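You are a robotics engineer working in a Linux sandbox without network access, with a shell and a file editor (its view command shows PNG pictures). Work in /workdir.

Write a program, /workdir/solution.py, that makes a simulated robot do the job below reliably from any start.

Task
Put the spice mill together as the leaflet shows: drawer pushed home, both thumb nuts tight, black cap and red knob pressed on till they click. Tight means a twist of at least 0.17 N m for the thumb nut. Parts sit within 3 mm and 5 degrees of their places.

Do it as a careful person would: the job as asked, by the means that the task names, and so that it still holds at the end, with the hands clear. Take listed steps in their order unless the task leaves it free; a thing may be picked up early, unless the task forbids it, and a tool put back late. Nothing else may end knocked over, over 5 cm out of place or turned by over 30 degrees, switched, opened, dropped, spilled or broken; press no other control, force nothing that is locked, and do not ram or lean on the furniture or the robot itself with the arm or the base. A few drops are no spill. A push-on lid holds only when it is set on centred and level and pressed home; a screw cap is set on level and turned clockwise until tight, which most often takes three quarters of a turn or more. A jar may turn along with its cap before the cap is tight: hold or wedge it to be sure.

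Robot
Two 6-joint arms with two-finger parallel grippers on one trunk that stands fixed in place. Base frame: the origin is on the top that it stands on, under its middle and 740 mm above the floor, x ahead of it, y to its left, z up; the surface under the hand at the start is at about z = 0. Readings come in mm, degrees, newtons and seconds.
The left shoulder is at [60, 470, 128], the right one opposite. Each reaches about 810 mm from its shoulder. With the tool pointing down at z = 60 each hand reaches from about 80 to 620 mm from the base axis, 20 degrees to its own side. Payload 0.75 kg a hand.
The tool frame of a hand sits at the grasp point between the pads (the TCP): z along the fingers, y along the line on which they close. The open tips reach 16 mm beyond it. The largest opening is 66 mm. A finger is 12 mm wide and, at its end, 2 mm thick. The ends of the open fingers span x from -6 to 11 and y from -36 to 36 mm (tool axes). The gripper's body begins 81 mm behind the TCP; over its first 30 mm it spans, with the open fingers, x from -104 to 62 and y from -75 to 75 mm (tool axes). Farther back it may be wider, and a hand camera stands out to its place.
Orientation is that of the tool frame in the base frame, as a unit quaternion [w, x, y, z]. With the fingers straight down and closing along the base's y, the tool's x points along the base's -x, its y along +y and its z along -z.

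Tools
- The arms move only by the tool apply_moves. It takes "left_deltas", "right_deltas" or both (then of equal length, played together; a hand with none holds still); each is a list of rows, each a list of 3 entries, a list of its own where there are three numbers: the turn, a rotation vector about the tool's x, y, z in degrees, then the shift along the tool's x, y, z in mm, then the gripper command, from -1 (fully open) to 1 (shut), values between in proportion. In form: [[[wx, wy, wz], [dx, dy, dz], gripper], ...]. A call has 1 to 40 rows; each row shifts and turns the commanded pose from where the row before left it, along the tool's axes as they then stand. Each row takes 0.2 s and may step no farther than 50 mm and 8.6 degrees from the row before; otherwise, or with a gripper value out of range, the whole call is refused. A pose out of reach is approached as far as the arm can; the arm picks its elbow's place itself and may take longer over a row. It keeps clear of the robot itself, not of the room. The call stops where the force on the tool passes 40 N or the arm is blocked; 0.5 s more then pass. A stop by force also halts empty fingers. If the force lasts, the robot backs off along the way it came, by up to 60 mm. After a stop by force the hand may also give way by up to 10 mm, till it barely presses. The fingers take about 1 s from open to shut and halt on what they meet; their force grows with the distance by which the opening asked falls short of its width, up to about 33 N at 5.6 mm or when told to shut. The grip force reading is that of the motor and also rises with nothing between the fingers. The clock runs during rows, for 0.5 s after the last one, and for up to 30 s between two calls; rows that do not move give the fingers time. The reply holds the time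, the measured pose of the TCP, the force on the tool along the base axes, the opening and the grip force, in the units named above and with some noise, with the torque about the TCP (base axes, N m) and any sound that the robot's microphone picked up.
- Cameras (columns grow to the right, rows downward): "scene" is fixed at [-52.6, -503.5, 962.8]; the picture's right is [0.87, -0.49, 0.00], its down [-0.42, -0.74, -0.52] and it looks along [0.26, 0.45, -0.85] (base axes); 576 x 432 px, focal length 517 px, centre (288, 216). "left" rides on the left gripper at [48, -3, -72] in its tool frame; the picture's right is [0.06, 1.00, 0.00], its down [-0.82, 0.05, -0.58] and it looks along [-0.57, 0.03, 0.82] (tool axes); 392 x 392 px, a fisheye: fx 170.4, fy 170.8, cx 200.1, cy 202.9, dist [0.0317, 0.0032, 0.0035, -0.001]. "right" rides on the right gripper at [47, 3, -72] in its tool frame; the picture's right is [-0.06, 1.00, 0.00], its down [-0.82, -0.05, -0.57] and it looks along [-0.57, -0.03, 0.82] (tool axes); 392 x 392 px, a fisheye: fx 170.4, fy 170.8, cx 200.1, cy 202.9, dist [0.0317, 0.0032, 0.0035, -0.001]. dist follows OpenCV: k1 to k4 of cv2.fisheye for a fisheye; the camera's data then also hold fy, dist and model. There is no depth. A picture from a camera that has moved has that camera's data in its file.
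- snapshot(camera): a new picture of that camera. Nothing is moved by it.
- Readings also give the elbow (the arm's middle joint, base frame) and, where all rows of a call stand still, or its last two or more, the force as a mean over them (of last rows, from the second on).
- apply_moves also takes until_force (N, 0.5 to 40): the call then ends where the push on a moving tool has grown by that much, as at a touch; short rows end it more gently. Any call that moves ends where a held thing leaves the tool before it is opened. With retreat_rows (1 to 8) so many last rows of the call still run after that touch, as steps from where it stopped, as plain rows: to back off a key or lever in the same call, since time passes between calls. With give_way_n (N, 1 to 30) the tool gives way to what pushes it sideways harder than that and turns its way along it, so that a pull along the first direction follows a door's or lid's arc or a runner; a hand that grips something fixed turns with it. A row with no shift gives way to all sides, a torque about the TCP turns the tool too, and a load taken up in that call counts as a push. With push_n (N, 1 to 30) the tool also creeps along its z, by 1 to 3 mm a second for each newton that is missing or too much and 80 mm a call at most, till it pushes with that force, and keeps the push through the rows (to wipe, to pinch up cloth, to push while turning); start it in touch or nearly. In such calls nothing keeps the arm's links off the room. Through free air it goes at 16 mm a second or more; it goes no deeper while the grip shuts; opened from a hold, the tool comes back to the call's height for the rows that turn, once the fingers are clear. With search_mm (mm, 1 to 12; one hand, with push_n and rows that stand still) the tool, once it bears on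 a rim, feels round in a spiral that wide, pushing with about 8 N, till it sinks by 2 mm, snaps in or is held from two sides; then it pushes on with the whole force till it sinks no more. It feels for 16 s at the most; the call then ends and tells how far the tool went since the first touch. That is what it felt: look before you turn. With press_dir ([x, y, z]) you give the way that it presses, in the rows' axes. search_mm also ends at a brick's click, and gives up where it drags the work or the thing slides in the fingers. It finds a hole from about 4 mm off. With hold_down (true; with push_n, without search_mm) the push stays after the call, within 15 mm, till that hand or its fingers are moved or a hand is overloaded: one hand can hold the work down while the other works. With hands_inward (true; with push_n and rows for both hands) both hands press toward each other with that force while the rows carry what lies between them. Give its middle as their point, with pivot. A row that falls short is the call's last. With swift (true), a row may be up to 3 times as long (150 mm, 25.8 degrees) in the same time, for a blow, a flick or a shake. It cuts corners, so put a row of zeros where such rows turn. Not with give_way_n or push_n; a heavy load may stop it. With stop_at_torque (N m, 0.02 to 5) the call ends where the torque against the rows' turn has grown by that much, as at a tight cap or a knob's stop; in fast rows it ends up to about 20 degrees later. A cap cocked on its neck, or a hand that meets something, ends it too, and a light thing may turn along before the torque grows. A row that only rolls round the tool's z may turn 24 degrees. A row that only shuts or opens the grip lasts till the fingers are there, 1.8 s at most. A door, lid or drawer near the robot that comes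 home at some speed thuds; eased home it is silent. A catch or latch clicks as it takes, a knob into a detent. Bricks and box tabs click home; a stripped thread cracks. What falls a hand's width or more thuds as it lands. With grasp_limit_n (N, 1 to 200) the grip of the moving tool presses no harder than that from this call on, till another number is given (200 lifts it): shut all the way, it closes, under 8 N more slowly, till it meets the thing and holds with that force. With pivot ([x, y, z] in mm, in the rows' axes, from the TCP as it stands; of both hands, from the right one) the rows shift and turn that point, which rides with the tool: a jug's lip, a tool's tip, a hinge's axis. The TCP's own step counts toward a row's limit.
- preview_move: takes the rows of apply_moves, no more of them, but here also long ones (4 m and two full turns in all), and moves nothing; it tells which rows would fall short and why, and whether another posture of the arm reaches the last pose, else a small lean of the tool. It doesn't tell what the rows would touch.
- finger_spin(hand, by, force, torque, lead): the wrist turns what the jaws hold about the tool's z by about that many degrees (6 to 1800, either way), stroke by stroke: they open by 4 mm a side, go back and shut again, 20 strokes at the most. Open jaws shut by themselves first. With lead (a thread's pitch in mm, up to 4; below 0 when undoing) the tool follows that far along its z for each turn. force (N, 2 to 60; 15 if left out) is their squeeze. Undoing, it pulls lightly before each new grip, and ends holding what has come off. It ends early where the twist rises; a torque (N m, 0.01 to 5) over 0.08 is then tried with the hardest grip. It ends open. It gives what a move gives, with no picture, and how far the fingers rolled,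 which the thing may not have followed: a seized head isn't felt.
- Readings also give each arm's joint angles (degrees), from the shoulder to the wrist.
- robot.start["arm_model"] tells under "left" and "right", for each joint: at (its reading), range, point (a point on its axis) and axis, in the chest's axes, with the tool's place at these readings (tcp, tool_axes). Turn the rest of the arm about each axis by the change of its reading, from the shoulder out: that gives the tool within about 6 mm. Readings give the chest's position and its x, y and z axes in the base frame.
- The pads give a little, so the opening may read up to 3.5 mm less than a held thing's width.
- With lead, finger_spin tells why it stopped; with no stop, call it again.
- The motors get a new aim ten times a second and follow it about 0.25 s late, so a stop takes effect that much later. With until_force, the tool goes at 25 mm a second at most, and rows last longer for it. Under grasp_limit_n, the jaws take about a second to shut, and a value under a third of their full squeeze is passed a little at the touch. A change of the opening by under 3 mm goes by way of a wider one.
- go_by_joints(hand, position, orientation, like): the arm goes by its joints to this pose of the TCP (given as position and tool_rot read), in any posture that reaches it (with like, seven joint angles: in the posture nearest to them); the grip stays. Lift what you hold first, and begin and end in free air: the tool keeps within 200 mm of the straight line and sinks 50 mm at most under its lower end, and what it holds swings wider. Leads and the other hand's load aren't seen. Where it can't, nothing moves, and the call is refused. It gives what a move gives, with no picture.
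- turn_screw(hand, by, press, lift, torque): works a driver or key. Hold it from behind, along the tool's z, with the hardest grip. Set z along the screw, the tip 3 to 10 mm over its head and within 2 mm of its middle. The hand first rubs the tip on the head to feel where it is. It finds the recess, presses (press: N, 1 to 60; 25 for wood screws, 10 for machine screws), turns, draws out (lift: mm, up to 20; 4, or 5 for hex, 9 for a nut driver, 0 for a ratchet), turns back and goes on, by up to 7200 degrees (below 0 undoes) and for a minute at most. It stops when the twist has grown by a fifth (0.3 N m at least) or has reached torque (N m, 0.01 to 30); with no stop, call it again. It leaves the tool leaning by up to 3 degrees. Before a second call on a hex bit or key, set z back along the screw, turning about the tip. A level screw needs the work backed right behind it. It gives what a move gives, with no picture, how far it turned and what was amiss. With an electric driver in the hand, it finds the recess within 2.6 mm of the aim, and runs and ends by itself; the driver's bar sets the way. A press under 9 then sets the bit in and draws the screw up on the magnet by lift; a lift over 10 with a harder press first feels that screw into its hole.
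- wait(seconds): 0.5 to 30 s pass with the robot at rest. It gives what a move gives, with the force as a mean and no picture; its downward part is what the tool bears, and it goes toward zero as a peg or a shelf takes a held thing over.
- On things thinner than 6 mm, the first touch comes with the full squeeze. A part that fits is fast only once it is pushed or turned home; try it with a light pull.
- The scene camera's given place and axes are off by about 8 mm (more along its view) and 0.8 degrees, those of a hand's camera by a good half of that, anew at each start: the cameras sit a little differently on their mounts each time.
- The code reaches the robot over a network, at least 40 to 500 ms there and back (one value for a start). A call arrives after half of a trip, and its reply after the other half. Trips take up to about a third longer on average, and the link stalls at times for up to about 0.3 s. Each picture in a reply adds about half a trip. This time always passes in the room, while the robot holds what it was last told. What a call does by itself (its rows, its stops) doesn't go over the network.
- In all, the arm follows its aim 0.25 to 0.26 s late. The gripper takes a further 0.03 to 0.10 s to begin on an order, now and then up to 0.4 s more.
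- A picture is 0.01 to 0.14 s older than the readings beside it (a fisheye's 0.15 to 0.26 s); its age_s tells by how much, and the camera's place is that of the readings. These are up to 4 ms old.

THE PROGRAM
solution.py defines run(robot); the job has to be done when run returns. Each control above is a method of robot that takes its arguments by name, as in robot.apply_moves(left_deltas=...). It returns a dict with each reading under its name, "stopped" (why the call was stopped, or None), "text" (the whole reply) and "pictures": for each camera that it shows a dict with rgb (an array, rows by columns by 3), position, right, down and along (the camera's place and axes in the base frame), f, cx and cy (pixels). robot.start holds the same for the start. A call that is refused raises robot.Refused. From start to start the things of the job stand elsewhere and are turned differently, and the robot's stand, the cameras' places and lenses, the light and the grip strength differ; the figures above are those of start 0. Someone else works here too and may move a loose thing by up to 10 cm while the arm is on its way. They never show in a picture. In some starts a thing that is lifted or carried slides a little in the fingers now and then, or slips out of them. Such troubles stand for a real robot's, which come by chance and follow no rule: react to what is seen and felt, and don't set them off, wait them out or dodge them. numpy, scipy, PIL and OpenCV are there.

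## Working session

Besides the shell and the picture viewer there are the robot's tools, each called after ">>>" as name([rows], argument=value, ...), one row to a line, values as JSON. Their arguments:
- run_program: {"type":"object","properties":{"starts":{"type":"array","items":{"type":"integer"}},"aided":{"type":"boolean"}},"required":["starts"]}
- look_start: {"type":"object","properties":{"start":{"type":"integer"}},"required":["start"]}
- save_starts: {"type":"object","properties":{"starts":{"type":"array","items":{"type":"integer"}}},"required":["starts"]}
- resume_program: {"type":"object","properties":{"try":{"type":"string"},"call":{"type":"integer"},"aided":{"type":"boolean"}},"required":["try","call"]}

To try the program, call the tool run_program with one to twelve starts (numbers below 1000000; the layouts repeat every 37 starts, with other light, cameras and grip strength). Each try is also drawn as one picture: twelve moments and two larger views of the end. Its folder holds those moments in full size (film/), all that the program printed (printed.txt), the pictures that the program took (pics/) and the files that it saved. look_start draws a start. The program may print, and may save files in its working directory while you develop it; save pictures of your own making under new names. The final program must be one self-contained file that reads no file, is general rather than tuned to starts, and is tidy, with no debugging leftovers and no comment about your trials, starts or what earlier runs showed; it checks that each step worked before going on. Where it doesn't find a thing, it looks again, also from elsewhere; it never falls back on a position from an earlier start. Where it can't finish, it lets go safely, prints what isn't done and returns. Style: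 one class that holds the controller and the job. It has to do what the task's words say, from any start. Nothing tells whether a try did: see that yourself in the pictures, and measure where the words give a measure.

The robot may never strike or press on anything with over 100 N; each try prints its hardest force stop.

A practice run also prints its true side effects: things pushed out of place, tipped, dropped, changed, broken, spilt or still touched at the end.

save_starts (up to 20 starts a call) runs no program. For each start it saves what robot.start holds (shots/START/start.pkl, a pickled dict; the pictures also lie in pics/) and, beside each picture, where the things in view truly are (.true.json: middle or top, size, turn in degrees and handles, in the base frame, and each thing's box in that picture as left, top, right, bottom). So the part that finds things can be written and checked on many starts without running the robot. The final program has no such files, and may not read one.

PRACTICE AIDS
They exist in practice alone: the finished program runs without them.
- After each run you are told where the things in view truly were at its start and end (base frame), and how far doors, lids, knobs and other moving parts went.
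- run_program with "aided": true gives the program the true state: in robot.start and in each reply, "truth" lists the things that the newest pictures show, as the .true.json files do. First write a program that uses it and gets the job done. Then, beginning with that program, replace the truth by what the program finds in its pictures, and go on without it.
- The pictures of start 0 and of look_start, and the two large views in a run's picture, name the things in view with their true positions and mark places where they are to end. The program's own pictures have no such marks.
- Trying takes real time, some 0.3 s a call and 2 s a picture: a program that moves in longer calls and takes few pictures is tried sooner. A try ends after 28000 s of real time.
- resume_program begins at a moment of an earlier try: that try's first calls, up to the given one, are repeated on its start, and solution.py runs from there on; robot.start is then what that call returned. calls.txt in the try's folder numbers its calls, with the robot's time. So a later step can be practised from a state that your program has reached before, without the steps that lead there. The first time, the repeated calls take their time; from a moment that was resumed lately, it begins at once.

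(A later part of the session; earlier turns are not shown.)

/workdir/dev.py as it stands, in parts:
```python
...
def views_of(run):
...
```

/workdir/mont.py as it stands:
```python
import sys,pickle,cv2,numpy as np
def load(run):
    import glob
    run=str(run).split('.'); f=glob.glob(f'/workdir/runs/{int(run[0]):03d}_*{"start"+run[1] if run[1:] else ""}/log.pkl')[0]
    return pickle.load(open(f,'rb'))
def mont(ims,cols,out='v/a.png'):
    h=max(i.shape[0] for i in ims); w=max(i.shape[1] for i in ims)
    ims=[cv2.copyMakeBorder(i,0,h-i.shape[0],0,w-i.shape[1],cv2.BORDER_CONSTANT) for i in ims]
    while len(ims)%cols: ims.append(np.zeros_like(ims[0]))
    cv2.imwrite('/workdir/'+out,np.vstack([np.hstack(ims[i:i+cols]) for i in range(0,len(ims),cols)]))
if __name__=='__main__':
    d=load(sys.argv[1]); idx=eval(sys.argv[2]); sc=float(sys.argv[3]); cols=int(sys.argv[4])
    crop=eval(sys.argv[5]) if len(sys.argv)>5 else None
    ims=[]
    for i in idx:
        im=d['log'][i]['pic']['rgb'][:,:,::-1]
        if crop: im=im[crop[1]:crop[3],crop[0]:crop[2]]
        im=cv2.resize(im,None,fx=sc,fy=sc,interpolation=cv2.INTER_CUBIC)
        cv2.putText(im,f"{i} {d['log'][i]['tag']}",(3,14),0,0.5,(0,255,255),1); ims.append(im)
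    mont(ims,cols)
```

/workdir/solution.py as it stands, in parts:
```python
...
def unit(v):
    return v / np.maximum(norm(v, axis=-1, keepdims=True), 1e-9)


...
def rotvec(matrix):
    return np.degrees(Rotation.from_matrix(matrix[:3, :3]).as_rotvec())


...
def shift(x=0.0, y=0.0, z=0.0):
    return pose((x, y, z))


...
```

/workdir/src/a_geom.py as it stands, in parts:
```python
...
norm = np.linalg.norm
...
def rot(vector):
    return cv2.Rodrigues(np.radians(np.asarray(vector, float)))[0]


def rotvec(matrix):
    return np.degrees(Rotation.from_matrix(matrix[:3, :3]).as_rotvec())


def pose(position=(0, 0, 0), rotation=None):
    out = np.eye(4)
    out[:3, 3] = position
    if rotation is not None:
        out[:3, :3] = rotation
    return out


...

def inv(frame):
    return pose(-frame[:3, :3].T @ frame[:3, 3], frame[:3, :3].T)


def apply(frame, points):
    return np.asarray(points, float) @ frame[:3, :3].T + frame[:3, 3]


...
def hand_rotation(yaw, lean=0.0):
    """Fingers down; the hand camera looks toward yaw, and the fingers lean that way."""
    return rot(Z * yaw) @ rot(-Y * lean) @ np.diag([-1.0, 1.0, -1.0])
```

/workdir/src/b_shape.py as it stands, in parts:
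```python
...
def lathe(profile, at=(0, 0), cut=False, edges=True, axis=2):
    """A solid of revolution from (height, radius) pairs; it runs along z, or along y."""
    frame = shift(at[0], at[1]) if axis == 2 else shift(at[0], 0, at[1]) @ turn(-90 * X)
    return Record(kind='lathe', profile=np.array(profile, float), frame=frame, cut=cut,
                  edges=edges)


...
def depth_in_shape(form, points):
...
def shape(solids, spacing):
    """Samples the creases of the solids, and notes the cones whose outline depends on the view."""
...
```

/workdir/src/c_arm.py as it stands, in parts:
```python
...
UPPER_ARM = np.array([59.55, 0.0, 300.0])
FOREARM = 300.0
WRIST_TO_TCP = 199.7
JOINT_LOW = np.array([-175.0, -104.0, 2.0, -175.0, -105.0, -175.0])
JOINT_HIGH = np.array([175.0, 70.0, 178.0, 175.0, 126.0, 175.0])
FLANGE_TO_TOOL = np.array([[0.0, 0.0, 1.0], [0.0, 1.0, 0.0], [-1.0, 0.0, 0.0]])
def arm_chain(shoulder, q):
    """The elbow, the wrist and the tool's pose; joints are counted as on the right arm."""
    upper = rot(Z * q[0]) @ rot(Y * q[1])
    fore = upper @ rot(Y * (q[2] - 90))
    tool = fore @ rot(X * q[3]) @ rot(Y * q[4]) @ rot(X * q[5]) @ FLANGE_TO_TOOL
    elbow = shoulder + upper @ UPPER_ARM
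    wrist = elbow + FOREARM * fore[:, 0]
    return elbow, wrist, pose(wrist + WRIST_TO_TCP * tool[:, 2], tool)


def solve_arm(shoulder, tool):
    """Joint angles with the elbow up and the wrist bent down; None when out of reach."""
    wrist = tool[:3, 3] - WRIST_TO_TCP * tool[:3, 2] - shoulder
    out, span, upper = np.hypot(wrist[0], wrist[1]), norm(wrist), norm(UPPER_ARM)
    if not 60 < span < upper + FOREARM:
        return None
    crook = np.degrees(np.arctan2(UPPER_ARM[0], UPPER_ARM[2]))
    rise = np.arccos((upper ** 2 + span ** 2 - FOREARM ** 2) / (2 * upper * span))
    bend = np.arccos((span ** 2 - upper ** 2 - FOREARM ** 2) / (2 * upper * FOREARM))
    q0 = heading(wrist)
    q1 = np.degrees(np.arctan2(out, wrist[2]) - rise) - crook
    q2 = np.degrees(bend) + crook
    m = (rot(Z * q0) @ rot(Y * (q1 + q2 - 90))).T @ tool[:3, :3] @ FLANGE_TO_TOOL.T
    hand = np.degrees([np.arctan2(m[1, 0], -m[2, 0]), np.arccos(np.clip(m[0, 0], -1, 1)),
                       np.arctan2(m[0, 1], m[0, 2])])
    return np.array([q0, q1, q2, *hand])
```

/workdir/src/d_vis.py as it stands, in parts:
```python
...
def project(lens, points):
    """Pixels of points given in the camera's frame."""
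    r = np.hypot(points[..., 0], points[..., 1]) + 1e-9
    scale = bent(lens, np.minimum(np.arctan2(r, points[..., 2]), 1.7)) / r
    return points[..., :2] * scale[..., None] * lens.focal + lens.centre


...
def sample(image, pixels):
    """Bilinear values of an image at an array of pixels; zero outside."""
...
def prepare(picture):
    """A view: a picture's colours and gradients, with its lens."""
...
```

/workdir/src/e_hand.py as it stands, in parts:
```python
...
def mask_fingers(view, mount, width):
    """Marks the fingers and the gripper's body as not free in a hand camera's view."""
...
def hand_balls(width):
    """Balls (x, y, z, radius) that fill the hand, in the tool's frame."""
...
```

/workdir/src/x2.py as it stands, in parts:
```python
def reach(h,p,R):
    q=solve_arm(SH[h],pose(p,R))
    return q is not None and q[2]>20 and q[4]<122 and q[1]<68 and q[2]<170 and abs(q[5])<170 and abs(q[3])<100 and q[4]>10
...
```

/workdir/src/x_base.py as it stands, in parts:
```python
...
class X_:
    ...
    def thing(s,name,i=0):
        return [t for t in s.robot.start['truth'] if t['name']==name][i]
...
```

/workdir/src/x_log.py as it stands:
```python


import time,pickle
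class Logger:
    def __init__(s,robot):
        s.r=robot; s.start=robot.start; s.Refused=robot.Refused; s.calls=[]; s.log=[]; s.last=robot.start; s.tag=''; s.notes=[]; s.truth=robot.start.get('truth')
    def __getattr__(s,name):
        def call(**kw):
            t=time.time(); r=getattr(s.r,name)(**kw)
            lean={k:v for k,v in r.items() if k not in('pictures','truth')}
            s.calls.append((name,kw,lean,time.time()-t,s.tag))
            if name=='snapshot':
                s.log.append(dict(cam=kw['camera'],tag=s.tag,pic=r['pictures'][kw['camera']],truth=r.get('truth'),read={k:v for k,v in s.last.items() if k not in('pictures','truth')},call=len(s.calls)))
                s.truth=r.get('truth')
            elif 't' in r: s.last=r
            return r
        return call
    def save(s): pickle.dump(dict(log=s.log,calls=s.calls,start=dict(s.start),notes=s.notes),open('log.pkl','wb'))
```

```bash
cd /workdir
python3 - <<'E'
import re
s=open('src/a_geom.py').read()
s=s.replace('''    return cv2.Rodrigues(np.radians(np.asarray(vector, float)))[0]
''','''    vector = np.radians(np.asarray(vector, float))
    if vector.ndim == 1:
        return cv2.Rodrigues(vector)[0]
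    return Rotation.from_rotvec(vector).as_matrix()
''')
s=s.replace("matrix[:3, :3]).as_rotvec()","matrix[..., :3, :3]).as_rotvec()")
s=s.replace('''def pose(position=(0, 0, 0), rotation=None):
    out = np.eye(4)
    out[:3, 3] = position
    if rotation is not None:
        out[:3, :3] = rotation
    return out
''','''def pose(position=(0, 0, 0), rotation=np.eye(3)):
    out = np.zeros(np.shape(position)[:-1] + (4, 4))
    out[..., :3, :3], out[..., :3, 3], out[..., 3, 3] = rotation, position, 1
    return out
''')
s=s.replace('''def inv(frame):
    return pose(-frame[:3, :3].T @ frame[:3, 3], frame[:3, :3].T)
''','''def inv(frame):
    back = np.swapaxes(frame[..., :3, :3], -1, -2)
    return pose(-(back @ frame[..., :3, 3:])[..., 0], back)
''')
s=s.replace('''    return np.asarray(points, float) @ frame[:3, :3].T + frame[:3, 3]
''','''    """Points of a frame in the outer frame; a stack of frames gives a stack of results."""
    origin = frame[:3, 3] if frame.ndim == 2 else frame[:, None, :3, 3]
    return np.asarray(points, float) @ np.swapaxes(frame[..., :3, :3], -1, -2) + origin
''')
open('src/a_geom.py','w').write(s)
s=open('src/c_arm.py').read()
a=s.index('    upper = rot(Z * q[0])'); b=s.index('def solve_arm')
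s=s[:a]+'''    q = np.asarray(q, float).T[..., None]
    upper = rot(Z * q[0]) @ rot(Y * q[1])
    fore = upper @ rot(Y * (q[2] - 90))
    tool = fore @ rot(X * q[3]) @ rot(Y * q[4]) @ rot(X * q[5]) @ FLANGE_TO_TOOL
    elbow = shoulder + upper @ UPPER_ARM
    wrist = elbow + FOREARM * fore[..., 0]
    return elbow, wrist, pose(wrist + WRIST_TO_TCP * tool[..., 2], tool)


'''+s[b:]
open('src/c_arm.py','w').write(s)
E
cat > cov.py <<'E'
from dev import *
np.set_printoptions(precision=0,suppress=True,linewidth=200)
d,vs=views_of('7.14'); v=vs[0]
SH={1:np.array([60,470,128.]),-1:np.array([60,-470,128.])}
POSES=[(310,430,210,0,0),(440,420,200,0,0),(430,260,200,-15,5),(310,250,200,-20,0),(190,270,200,-70,0),(210,80,210,-75,10),(350,90,210,-40,20),(400,110,200,0,10)]
g=np.stack(np.meshgrid(np.arange(60,541,30),np.arange(540,-461,-40),[10],indexing='xy'),-1).reshape(26,17,3)
Q=[]
for s in(1,-1):
    for x,y,z,yaw,lean in POSES:
        T=pose((x,y*s,z),hand_rotation(yaw*s,lean)); 
        if s==1: print(solve_arm(SH[s],T))
        P=apply(inv(T@v.mount),g); Q.append(sample(v.free,project(v.lens,P))*170/norm(P,axis=-1))
Q=np.sort(Q,0)[::-1]
for a,b,y in zip(Q[0],Q[2],g[:,0,1]): print('%4d'%y,(a*100).astype(int),(b*100).astype(int))
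E
python3 cov.py | head -24
```

```text
[ -9. -20. 114.   0.  86.  -9.]
[-7.  5. 90.  0. 86. -7.]
[-30.  10.  83.   1.  82. -15.]
[-41.  -5. 101.   0.  84. -21.]
[-57. -23. 118.   0.  85.  13.]
[-68.   5.  88.  -1.  77.   7.]
[-55.  10.  83.   5.  68. -16.]
[-50.  23.  64.   8.  87. -50.]
 540 [ 0  0 23 53 55 56 57 57 57 57 58 58 58 57 56 44 42] [ 0  0  0 19 19 19 18 18 23 44 43 22 22 40 44 32 21]
 500 [ 0  0 24 55 57 59 60 60 59 60 61 61 61 60 59 56 54] [ 0  0 19 19 19 19 19 19 48 47 46 45 49 48 47 45 43]
 460 [ 0  0 25 57 59 60 61 61 61 62 63 63 63 62 60 58 55] [ 0  0 20 20 20 20 26 52 51 51 50 53 53 51 48 46 43]
 420 [ 0 57 58 59 59 60 61 61 61 62 63 64 64 62 61 58 56] [ 0  0 26 27 27 54 55 56 55 54 57 56 53 51 48 46 43]
 380 [57 59 61 62 62 62 60 60 60 61 62 63 63 62 60 58 55] [ 0  0 22 29 56 58 59 59 58 59 57 55 53 50 48 45 43]
 340 [58 60 62 63 64 63 62 62 61 62 63 63 62 61 59 57 54] [ 0  0  0 31 56 57 58 58 58 59 58 56 51 49 47 44 37]
 300 [58 60 62 63 64 63 63 63 63 63 64 65 64 62 60 58 55] [ 0  0  0 52 53 54 55 55 58 56 57 58 52 50 49 43 41]
 260 [57 59 61 62 62 62 63 64 63 64 65 65 64 63 60 58 55] [ 0  0  0 49 50 51 52 52 57 57 57 57 55 53 52 47 44]
 220 [55 57 59 60 60 61 62 63 62 62 63 63 63 61 59 57 54] [ 0  0  0 38 47 48 59 58 60 61 61 60 58 55 52 46 44]
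 180 [53 58 60 62 63 63 62 61 63 65 64 63 61 59 57 55 53] [ 0  0 53 56 57 56 56 56 59 60 61 61 59 57 54 51 48]
 140 [56 59 61 63 63 64 63 66 66 66 66 65 63 61 58 55 52] [ 0  0  0 53 53 53 52 61 59 57 57 57 57 56 46 51 48]
 100 [56 58 60 62 63 63 64 65 66 66 66 65 63 61 58 55 52] [ 0  0  0 49 49 49 53 61 59 57 54 53 53 52 47 42 40]
  60 [55 57 59 60 61 61 62 63 64 65 65 64 62 60 57 54 51] [ 0  0 22 46 50 51 52 59 57 55 55 55 54 52 50 44 42]
  20 [52 54 56 57 58 58 59 60 61 62 62 61 60 58 55 53 50] [ 0  0 43 44 45 55 56 56 59 59 59 57 55 53 51 46 44]
 -20 [53 55 57 58 58 58 60 61 62 63 63 62 60 58 56 48 45] [ 0  0 40 45 52 55 55 56 58 58 58 57 55 53 50 39 38]
 -60 [55 57 59 61 61 61 63 64 64 65 65 64 62 60 57 55 52] [ 0  0 36 48 49 50 51 52 57 55 54 54 53 51 50 44 42]
```

```bash
cd /workdir; cat > src/f_parts.py <<'E'


# ---------------------------------------------------------------- the things on the table

STUDS = (-42.0, 42.0)
CRANK_THROW = 69.0

MILL = shape([box((-70, 70), (-115, 60), (0, 12)), box((-52, 52), (-52, 52), (12, 80)),
              box((-36, 36), (-52.05, -52), (57, 72)),
              box((-25, 25), (-25, 25), (74, 80), cut=True), rod(18, 52, 74, cut=True),
              box((-29.7, 29.7), (-52, 44), (12, 52), cut=True),
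              rod(8, 55, 63), rod(4.5, 57, 63, cut=True)]
             + [rod(6, 80, 126, at=(x, 0)) for x in STUDS]
             + [rod(3, 126, 148, at=(x, 0)) for x in STUDS], 5.0)
WORKS_BOARD = shape([box((-120, 120), (-115, 115), (0, 17))], 9.0)
CRANK_BOARD = shape([box((-100, 100), (-80, 80), (0, 10))], 7.0)

DRAWER = shape([box((-27.7, 27.7), (-33.2, 55.5), (0, 35.5)),
                box((-29.4, 29.4), (-37.7, -33.2), (0, 35.5)),
                box((-23.9, 23.9), (-33.2, 51.8), (3.7, 35.5), cut=True),
                lathe([(-55, 4.5), (-52.3, 7.4), (-37.7, 3.2)], at=(0, 18.5), axis=1)], 4.0)
RING = shape([rod(17, 0, 8), box((-24, 24), (-24, 24), (8, 14)), rod(18.5, 14, 26),
              rod(15, 0, 26, cut=True)], 3.0)
SPINDLE = shape([rod(4, 0, 8.5), lathe([(8.5, 13), (21, 13), (36.6, 6)]), rod(4.1, 36.6, 95.3),
                 box((-3, 3), (-3, 3), (95.3, 110.6)), rod(2.6, 110.6, 121)], 2.5)
HOPPER = shape([lathe([(0, 22.4), (10.5, 22.4), (27, 28.3), (45.5, 29)]),
                lathe([(0, 20.2), (10.5, 20.2), (27, 26.3), (45.5, 27.4)], cut=True)], 3.5)
BRIDGE = shape([box((-54, 54), (-11, 11), (0, 8)), rod(4.4, 0, 8, cut=True)]
               + [rod(3.4, 0, 8, at=(x, 0), cut=True) for x in STUDS], 3.0)
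NUT = shape([rod(7, 0, 5), rod(12.3, 5, 14), rod(3, 0, 14, cut=True)], 2.0)
SPACER = shape([rod(9, 0, 17.5), rod(4.4, 0, 17.5, cut=True)], 2.0)
CRANK = shape([rod(10.5, 0, 15.5), box((0, CRANK_THROW), (-7.3, 7.3), (0, 4.7)),
               rod(7.3, 0, 4.7, at=(CRANK_THROW, 0)), rod(3.5, 4.7, 20.5, at=(CRANK_THROW, 0)),
               box((-3.2, 3.2), (-3.2, 3.2), (0, 15.5), cut=True)], 2.5)
KNOB = shape([lathe([(0, 9), (16, 9), (21, 12), (30.3, 12.6), (36, 8)])], 2.2)
CAP = shape([rod(8, 0, 14), lathe([(14, 6), (16, 1)], edges=False)], 1.8)

POLE = shape([rod(55, 0, 90, edges=False), rod(32, 90, 900, edges=False)], 1.0)
ARM_BASE = shape([rod(105, 0, 25, edges=False), rod(75, 25, 170, edges=False)], 1.0)
UNSURVEYED = shape([box((100, 900), (-900, 900), (0, 150), edges=False),
                    box((520, 900), (-900, 900), (0, 270), edges=False)], 1.0)
E
cat > src/g_move.py <<'E'


# ---------------------------------------------------------------- the controller

FRICTION = np.array([0.15, 0.6, 0.36, 0.17, 0.2, 0.08])
PARK = (290, 480, 270, 0, 0)
SURVEY = ((310, 430, 210, 0, 0), (440, 420, 200, 0, 0), (430, 260, 200, -15, 5),
          (310, 250, 200, -20, 0), (190, 270, 200, -70, 0), (210, 80, 210, -75, 10),
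          (400, 110, 200, 0, 10), (340, 130, 210, -45, 30))


class Trouble(Exception):
    """A step did not work out; its message says why."""


class MillAssembler:
    """Drives both arms, keeps track of the things on the table and builds the mill."""

    def __init__(self, robot):
        self.robot = robot
        self.arms = [self.new_arm('left', 1), self.new_arm('right', -1)]
        self.fixtures = {'unsurveyed': Record(form=UNSURVEYED, place=pose())}
        self.parts = []
        self.views = []

    def new_arm(self, name, side):
        start = self.robot.start
        arm = Record(name=name, side=side, shoulder=np.array([60.0, 470.0 * side, 128.0]),
                     offsets=np.zeros(6), base=pose(), grip=-1.0, holding=None)
        self.read(arm, start)
        arm.aim = arm.q + self.sag(arm, arm.q)
        picture = start['pictures'][name]
        axes = Rotation.from_matrix(np.array([picture[k] for k in ('right', 'down', 'along')]).T)
        arm.mount = (inv(arm_chain(arm.shoulder, arm.q)[2])
                     @ pose(picture['position'], axes.as_matrix()))
        return arm

    # ------------------------------------------------------------ readings and kinematics

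    @staticmethod
    def read(arm, reply):
        w, x, y, z = reply[arm.name + '_tool_rot']
        tool = pose(reply[arm.name + '_position'], Rotation.from_quat([x, y, z, w]).as_matrix())
        q = solve_arm(arm.shoulder, tool)
        if q is None:
            mirror = -arm.side
            q = (np.delete(reply[arm.name + '_joint angles'], 2) * (mirror, 1, 1, mirror, 1, mirror))
        arm.q, arm.width = q, reply[arm.name + '_width']
        arm.force = np.array(reply[arm.name + '_wrist_force'])

    @staticmethod
    def sag(arm, q):
        """How far the joints' aims lie from the joints when they bear the arm's weight."""
        elbow, wrist, tool = arm_chain(np.zeros(3), q)
        elbow, wrist, tip = (np.hypot(p[..., 0], p[..., 1]) for p in (elbow, wrist, tool[..., 3]))
        weight = 0.6 * wrist + 0.4 * tip
        return np.stack([0 * tip, -0.0021 * weight, -0.0013 * (weight - elbow), 0 * tip,
                         -0.002 * (tip - wrist), 0 * tip], -1)

    @staticmethod
    def tool_at(arm, q=None):
        """Where the tool truly is, as far as the calibration knows."""
        return arm.base @ arm_chain(arm.shoulder, (arm.q if q is None else q) + arm.offsets)[2]

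    @staticmethod
    def joints_for(arm, tool, spare=0.0):
        """Joint readings that put the tool there, or None; spare keeps off the limits."""
        q = solve_arm(arm.shoulder, inv(arm.base) @ tool)
        if q is None:
            return None
        q = q - arm.offsets
        return q if np.all((q > JOINT_LOW + spare) & (q < JOINT_HIGH - spare)) else None

    # ------------------------------------------------------------ keeping clear

    def obstacles(self, arm, but=()):
        things = list(self.fixtures.values()) + self.parts
        found = [(thing.form, thing.place) for thing in things
                 if thing.place is not None and not any(thing is other for other in but)]
        return found + [(POLE, pose()), (ARM_BASE, shift(*arm.shoulder[:2]))]

    def clearance(self, arm, q, width, but=(), load=None):
        """For each row of joints, the least gap between the arm with its load and the room."""
        elbow, wrist, tool = arm_chain(arm.shoulder, q + arm.offsets)
        balls = hand_balls(width)
        if load is not None:
            balls = np.vstack([balls, np.c_[load, np.zeros(len(load))]])
        forearm = np.stack([wrist + (elbow - wrist) * k for k in (0.2, 0.4, 0.6)], 1)
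        centres = apply(arm.base, np.concatenate([apply(tool, balls[:, :3]), forearm], 1))
        radii = np.r_[balls[:, 3], 40, 40, 40]
        gaps = np.minimum(centres[..., 2] - radii, 40)
        for form, place in self.obstacles(arm, but):
            near = norm(centres - apply(place, form.middle), axis=-1) - radii < form.reach + 40
            if near.any():
                gap = -depth_in_shape(form, apply(inv(place), centres[near]))
                gaps[near] = np.minimum(gaps[near], gap - radii[np.nonzero(near)[1]])
        return gaps.min(1)

    def route(self, arm, goal):
        """Joint waypoints to the goal that keep well clear of everything, or None."""
        part = arm.holding
        load = None if part is None else apply(part.held, part.form.points[::4])
        for level in (0, 100, 140, 180, 220, 260, 300):
            for pull in (0.0, 0.3, 0.7):
                vias = [self.raised(arm, q, level, pull) for q in (arm.q, goal)]
                if any(via is None for via in vias):
                    continue
                path = self.in_steps([arm.q] + vias + [goal], 2.0)
                gaps = self.clearance(arm, path, arm.width, [part], load)
                tips = self.tool_at(arm, path)[:, :3, 3]
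                need = np.minimum(*[gaps[end] - 1.5 + 0.2 * norm(tips - tips[end], axis=1)
                                    for end in (0, -1)])
                if np.all(gaps >= np.minimum(need, 20)):
                    return vias + [goal]
        return None

    def raised(self, arm, q, level, pull):
        """The posture with the tool at this height at least, and drawn toward middle reach."""
        tool = self.tool_at(arm, q)
        out = (tool[:3, 3] - arm.shoulder) * (1, 1, 0)
        tool[:3, 3] += pull * (380 * unit(out) - out) + max(0, level - tool[2, 3]) * Z
        return self.joints_for(arm, tool) if level else q

    @staticmethod
    def in_steps(way, most):
        legs = [np.linspace(a, b, 2 + int(np.abs(b - a).max() / most))[1:]
                for a, b in zip(way, way[1:])]
        return np.vstack([way[0]] + legs)

    # ------------------------------------------------------------ moving

    def send(self, arm, steps, **options):
        """Plays steps of the commanded pose; says why the robot stopped, if it did."""
        rows = [[rotvec(step).tolist(), step[:3, 3].tolist(), arm.grip] for step in steps]
        for first in range(0, len(rows), 40):
            reply = self.robot.apply_moves(**{arm.name + '_deltas': rows[first:first + 40]},
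                                           **options)
            self.read(arm, reply)
            if reply['stopped']:
                break
        return reply

    def follow(self, arm, way, stride=44.0, free=True, **options):
        """Takes the joints through these waypoints, aiming ahead of their friction."""
        path = self.in_steps([arm.q] + list(way), 1.0)
        sags = self.sag(arm, path)
        lag, aims = arm.aim - arm.q - sags[0], [arm.aim]
        for q, move, sag in zip(path[1:], np.diff(path, axis=0), sags[1:]):
            taken_up = np.sign(move) * np.maximum(FRICTION, np.sign(move) * lag)
            lag = lag + (taken_up - lag) * np.minimum(1, np.abs(move) / 0.08)
            aims.append(q + sag + lag)
        aims = self.in_steps(aims, 0.5)
        poses = arm_chain(arm.shoulder, aims)[2]
        steps = inv(poses[:-1]) @ poses[1:]
        cost = np.cumsum(np.r_[0, np.maximum(norm(steps[:, :3, 3], axis=1) / stride,
                                             norm(rotvec(steps), axis=1) / 8.0) + 1e-9])
        marks = np.linspace(0, cost[-1], int(np.ceil(cost[-1])) + 1)
        poses = arm_chain(arm.shoulder, np.array([np.interp(marks, cost, a) for a in aims.T]).T)[2]
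        corner = arm.q if norm(path[-1] - path[0]) < 12 else path[max(0, len(path) - 8)]
        reply = self.send(arm, inv(poses[:-1]) @ poses[1:], **options)
        arm.aim = aims[-1]
        if reply['stopped']:
            self.forget_aim(arm)
        elif free:
            rest, moved = arm.q + self.sag(arm, arm.q), arm.q - corner
            slid = np.abs(moved) > 0.25
            middle, band = np.sign(moved) * slid * FRICTION, np.where(slid, 0.25, FRICTION + 0.3)
            arm.aim = rest + np.clip(arm.aim - rest, middle - band, middle + band)
        return reply

    def forget_aim(self, arm):
        """After the robot has moved its command by itself, it is taken to lie at the arm."""
        arm.aim = arm.q + self.sag(arm, arm.q)

    def travel(self, arm, tool):
        goal = self.joints_for(arm, tool)
        way = None if goal is None else self.route(arm, goal)
        if way is None:
            raise Trouble('no clear way for the %s hand' % arm.name)
        if self.follow(arm, way)['stopped']:
            raise Trouble('the %s hand met something on its way' % arm.name)

    def stand(self, arm, x, y, z, yaw, lean):
        """Goes to a pose that is given for the left hand, mirrored for the right one."""
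        self.travel(arm, pose((x, y * arm.side, z), hand_rotation(yaw * arm.side, lean)))

    def set_opening(self, arm, width):
        arm.grip = float(np.clip(1 - width / 33, -1, 1))
        return self.send(arm, [pose()])

    def look(self, arm):
        """A view from the hand's camera, with the fingers masked."""
        view = prepare(self.robot.snapshot(camera=arm.name)['pictures'][arm.name])
        view.arm, view.q, view.width = arm, arm.q, arm.width
        view.camera = self.tool_at(arm) @ arm.mount
        mask_fingers(view, arm.mount, arm.width)
        return view
E
python3 - <<'E'
s=open('/workdir/src/c_arm.py').read()
s=s.replace("JOINT_LOW = np.array([-175.0, -104.0, 2.0, -175.0, -105.0, -175.0])","JOINT_LOW = np.array([-150.0, -100.0, 16.0, -150.0, 8.0, -174.0])")
s=s.replace("JOINT_HIGH = np.array([175.0, 70.0, 178.0, 175.0, 126.0, 175.0])","JOINT_HIGH = np.array([150.0, 69.0, 170.0, 150.0, 123.0, 174.0])")
open('/workdir/src/c_arm.py','w').write(s)
E
cat > src/x5.py <<'E'


def run(robot):
    lg=Logger(robot); t0=time.time(); m=MillAssembler(lg)
    try:
        for arm in m.arms: m.stand(arm,*PARK)
        for arm in m.arms:
            lg.tag='fing'; m.set_opening(arm,20); m.look(arm); m.set_opening(arm,66); lg.tag='survey'
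            for p in SURVEY:
                m.stand(arm,*p); m.look(arm)
                T=pose((p[0],p[1]*arm.side,p[2]),hand_rotation(p[3]*arm.side,p[4])); lg.notes.append((arm.name,arm.q,m.joints_for(arm,T),arm.aim))
            m.stand(arm,*PARK)
        lg.tag='scene'; lg.snapshot(camera='scene')
    finally: lg.notes.append((t0,time.time())); lg.save()
E
cat > mk.sh <<'E'
#!/bin/bash
# mk.sh TAIL... : concatenates the final pieces and the given dev pieces
cd /workdir/src; cat [a-w]_*.py "$@" > ../solution.py; python3 -m py_compile ../solution.py
E
chmod +x mk.sh; ./mk.sh x_log.py x5.py
cat > fake.py <<'E'
import pickle,numpy as np,sys,time
exec(open('/workdir/solution.py').read())
class Fake:
    Refused=Exception
    def __init__(s,n):
        s.start=pickle.load(open(f'/workdir/shots/{n}/start.pkl','rb')); s.r=dict(s.start,stopped=None); s.rows=0
        s.T={h:pose(s.start[h+'_position'],hand_rotation(0)) for h in('left','right')}
    def apply_moves(s,**k):
        for h in s.T:
            for w,d,g in k.get(h+'_deltas',[]):
                assert norm(w)<=8.6 and norm(d)<=50,(w,d); s.T[h]=s.T[h]@pose(d,rot(w)); s.r[h+'_width']=33*(1-g); s.rows+=1
            q=Rotation.from_matrix(s.T[h][:3,:3]).as_quat(); s.r[h+'_position']=s.T[h][:3,3]; s.r[h+'_tool_rot']=[q[3],*q[:3]]
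        return dict(s.r)
    def snapshot(s,camera): return s.start
import os; os.chdir('/tmp')
for n in range(0,37):
    f=Fake(n); t=time.time()
    try: run(f); print(n,f.rows,round(time.time()-t,1),end='; ')
    except Trouble as e: print(n,e)
E
python3 fake.py
```

```text
0 115 0.4; 1 123 0.3; 2 123 0.3; 3 122 0.3; 4 124 0.3; 5 123 0.3; 6 123 0.3; 7 123 0.3; 8 122 0.3; 9 125 0.3; 10 123 0.3; 11 125 0.3; 12 125 0.3; 13 121 0.3; 14 123 0.3; 15 115 0.3; 16 124 0.3; 17 124 0.3; 18 123 0.3; 19 124 0.3; 20 125 0.3; 21 123 0.3; 22 125 0.3; 23 122 0.3; 24 123 0.3; 25 123 0.3; 26 124 0.3; 27 123 0.3; 28 122 0.3; 29 125 0.3; 30 125 0.3; 31 124 0.3; 32 113 0.3; 33 123 0.3; 34 121 0.3; 35 124 0.3; 36 124 0.3; 
```

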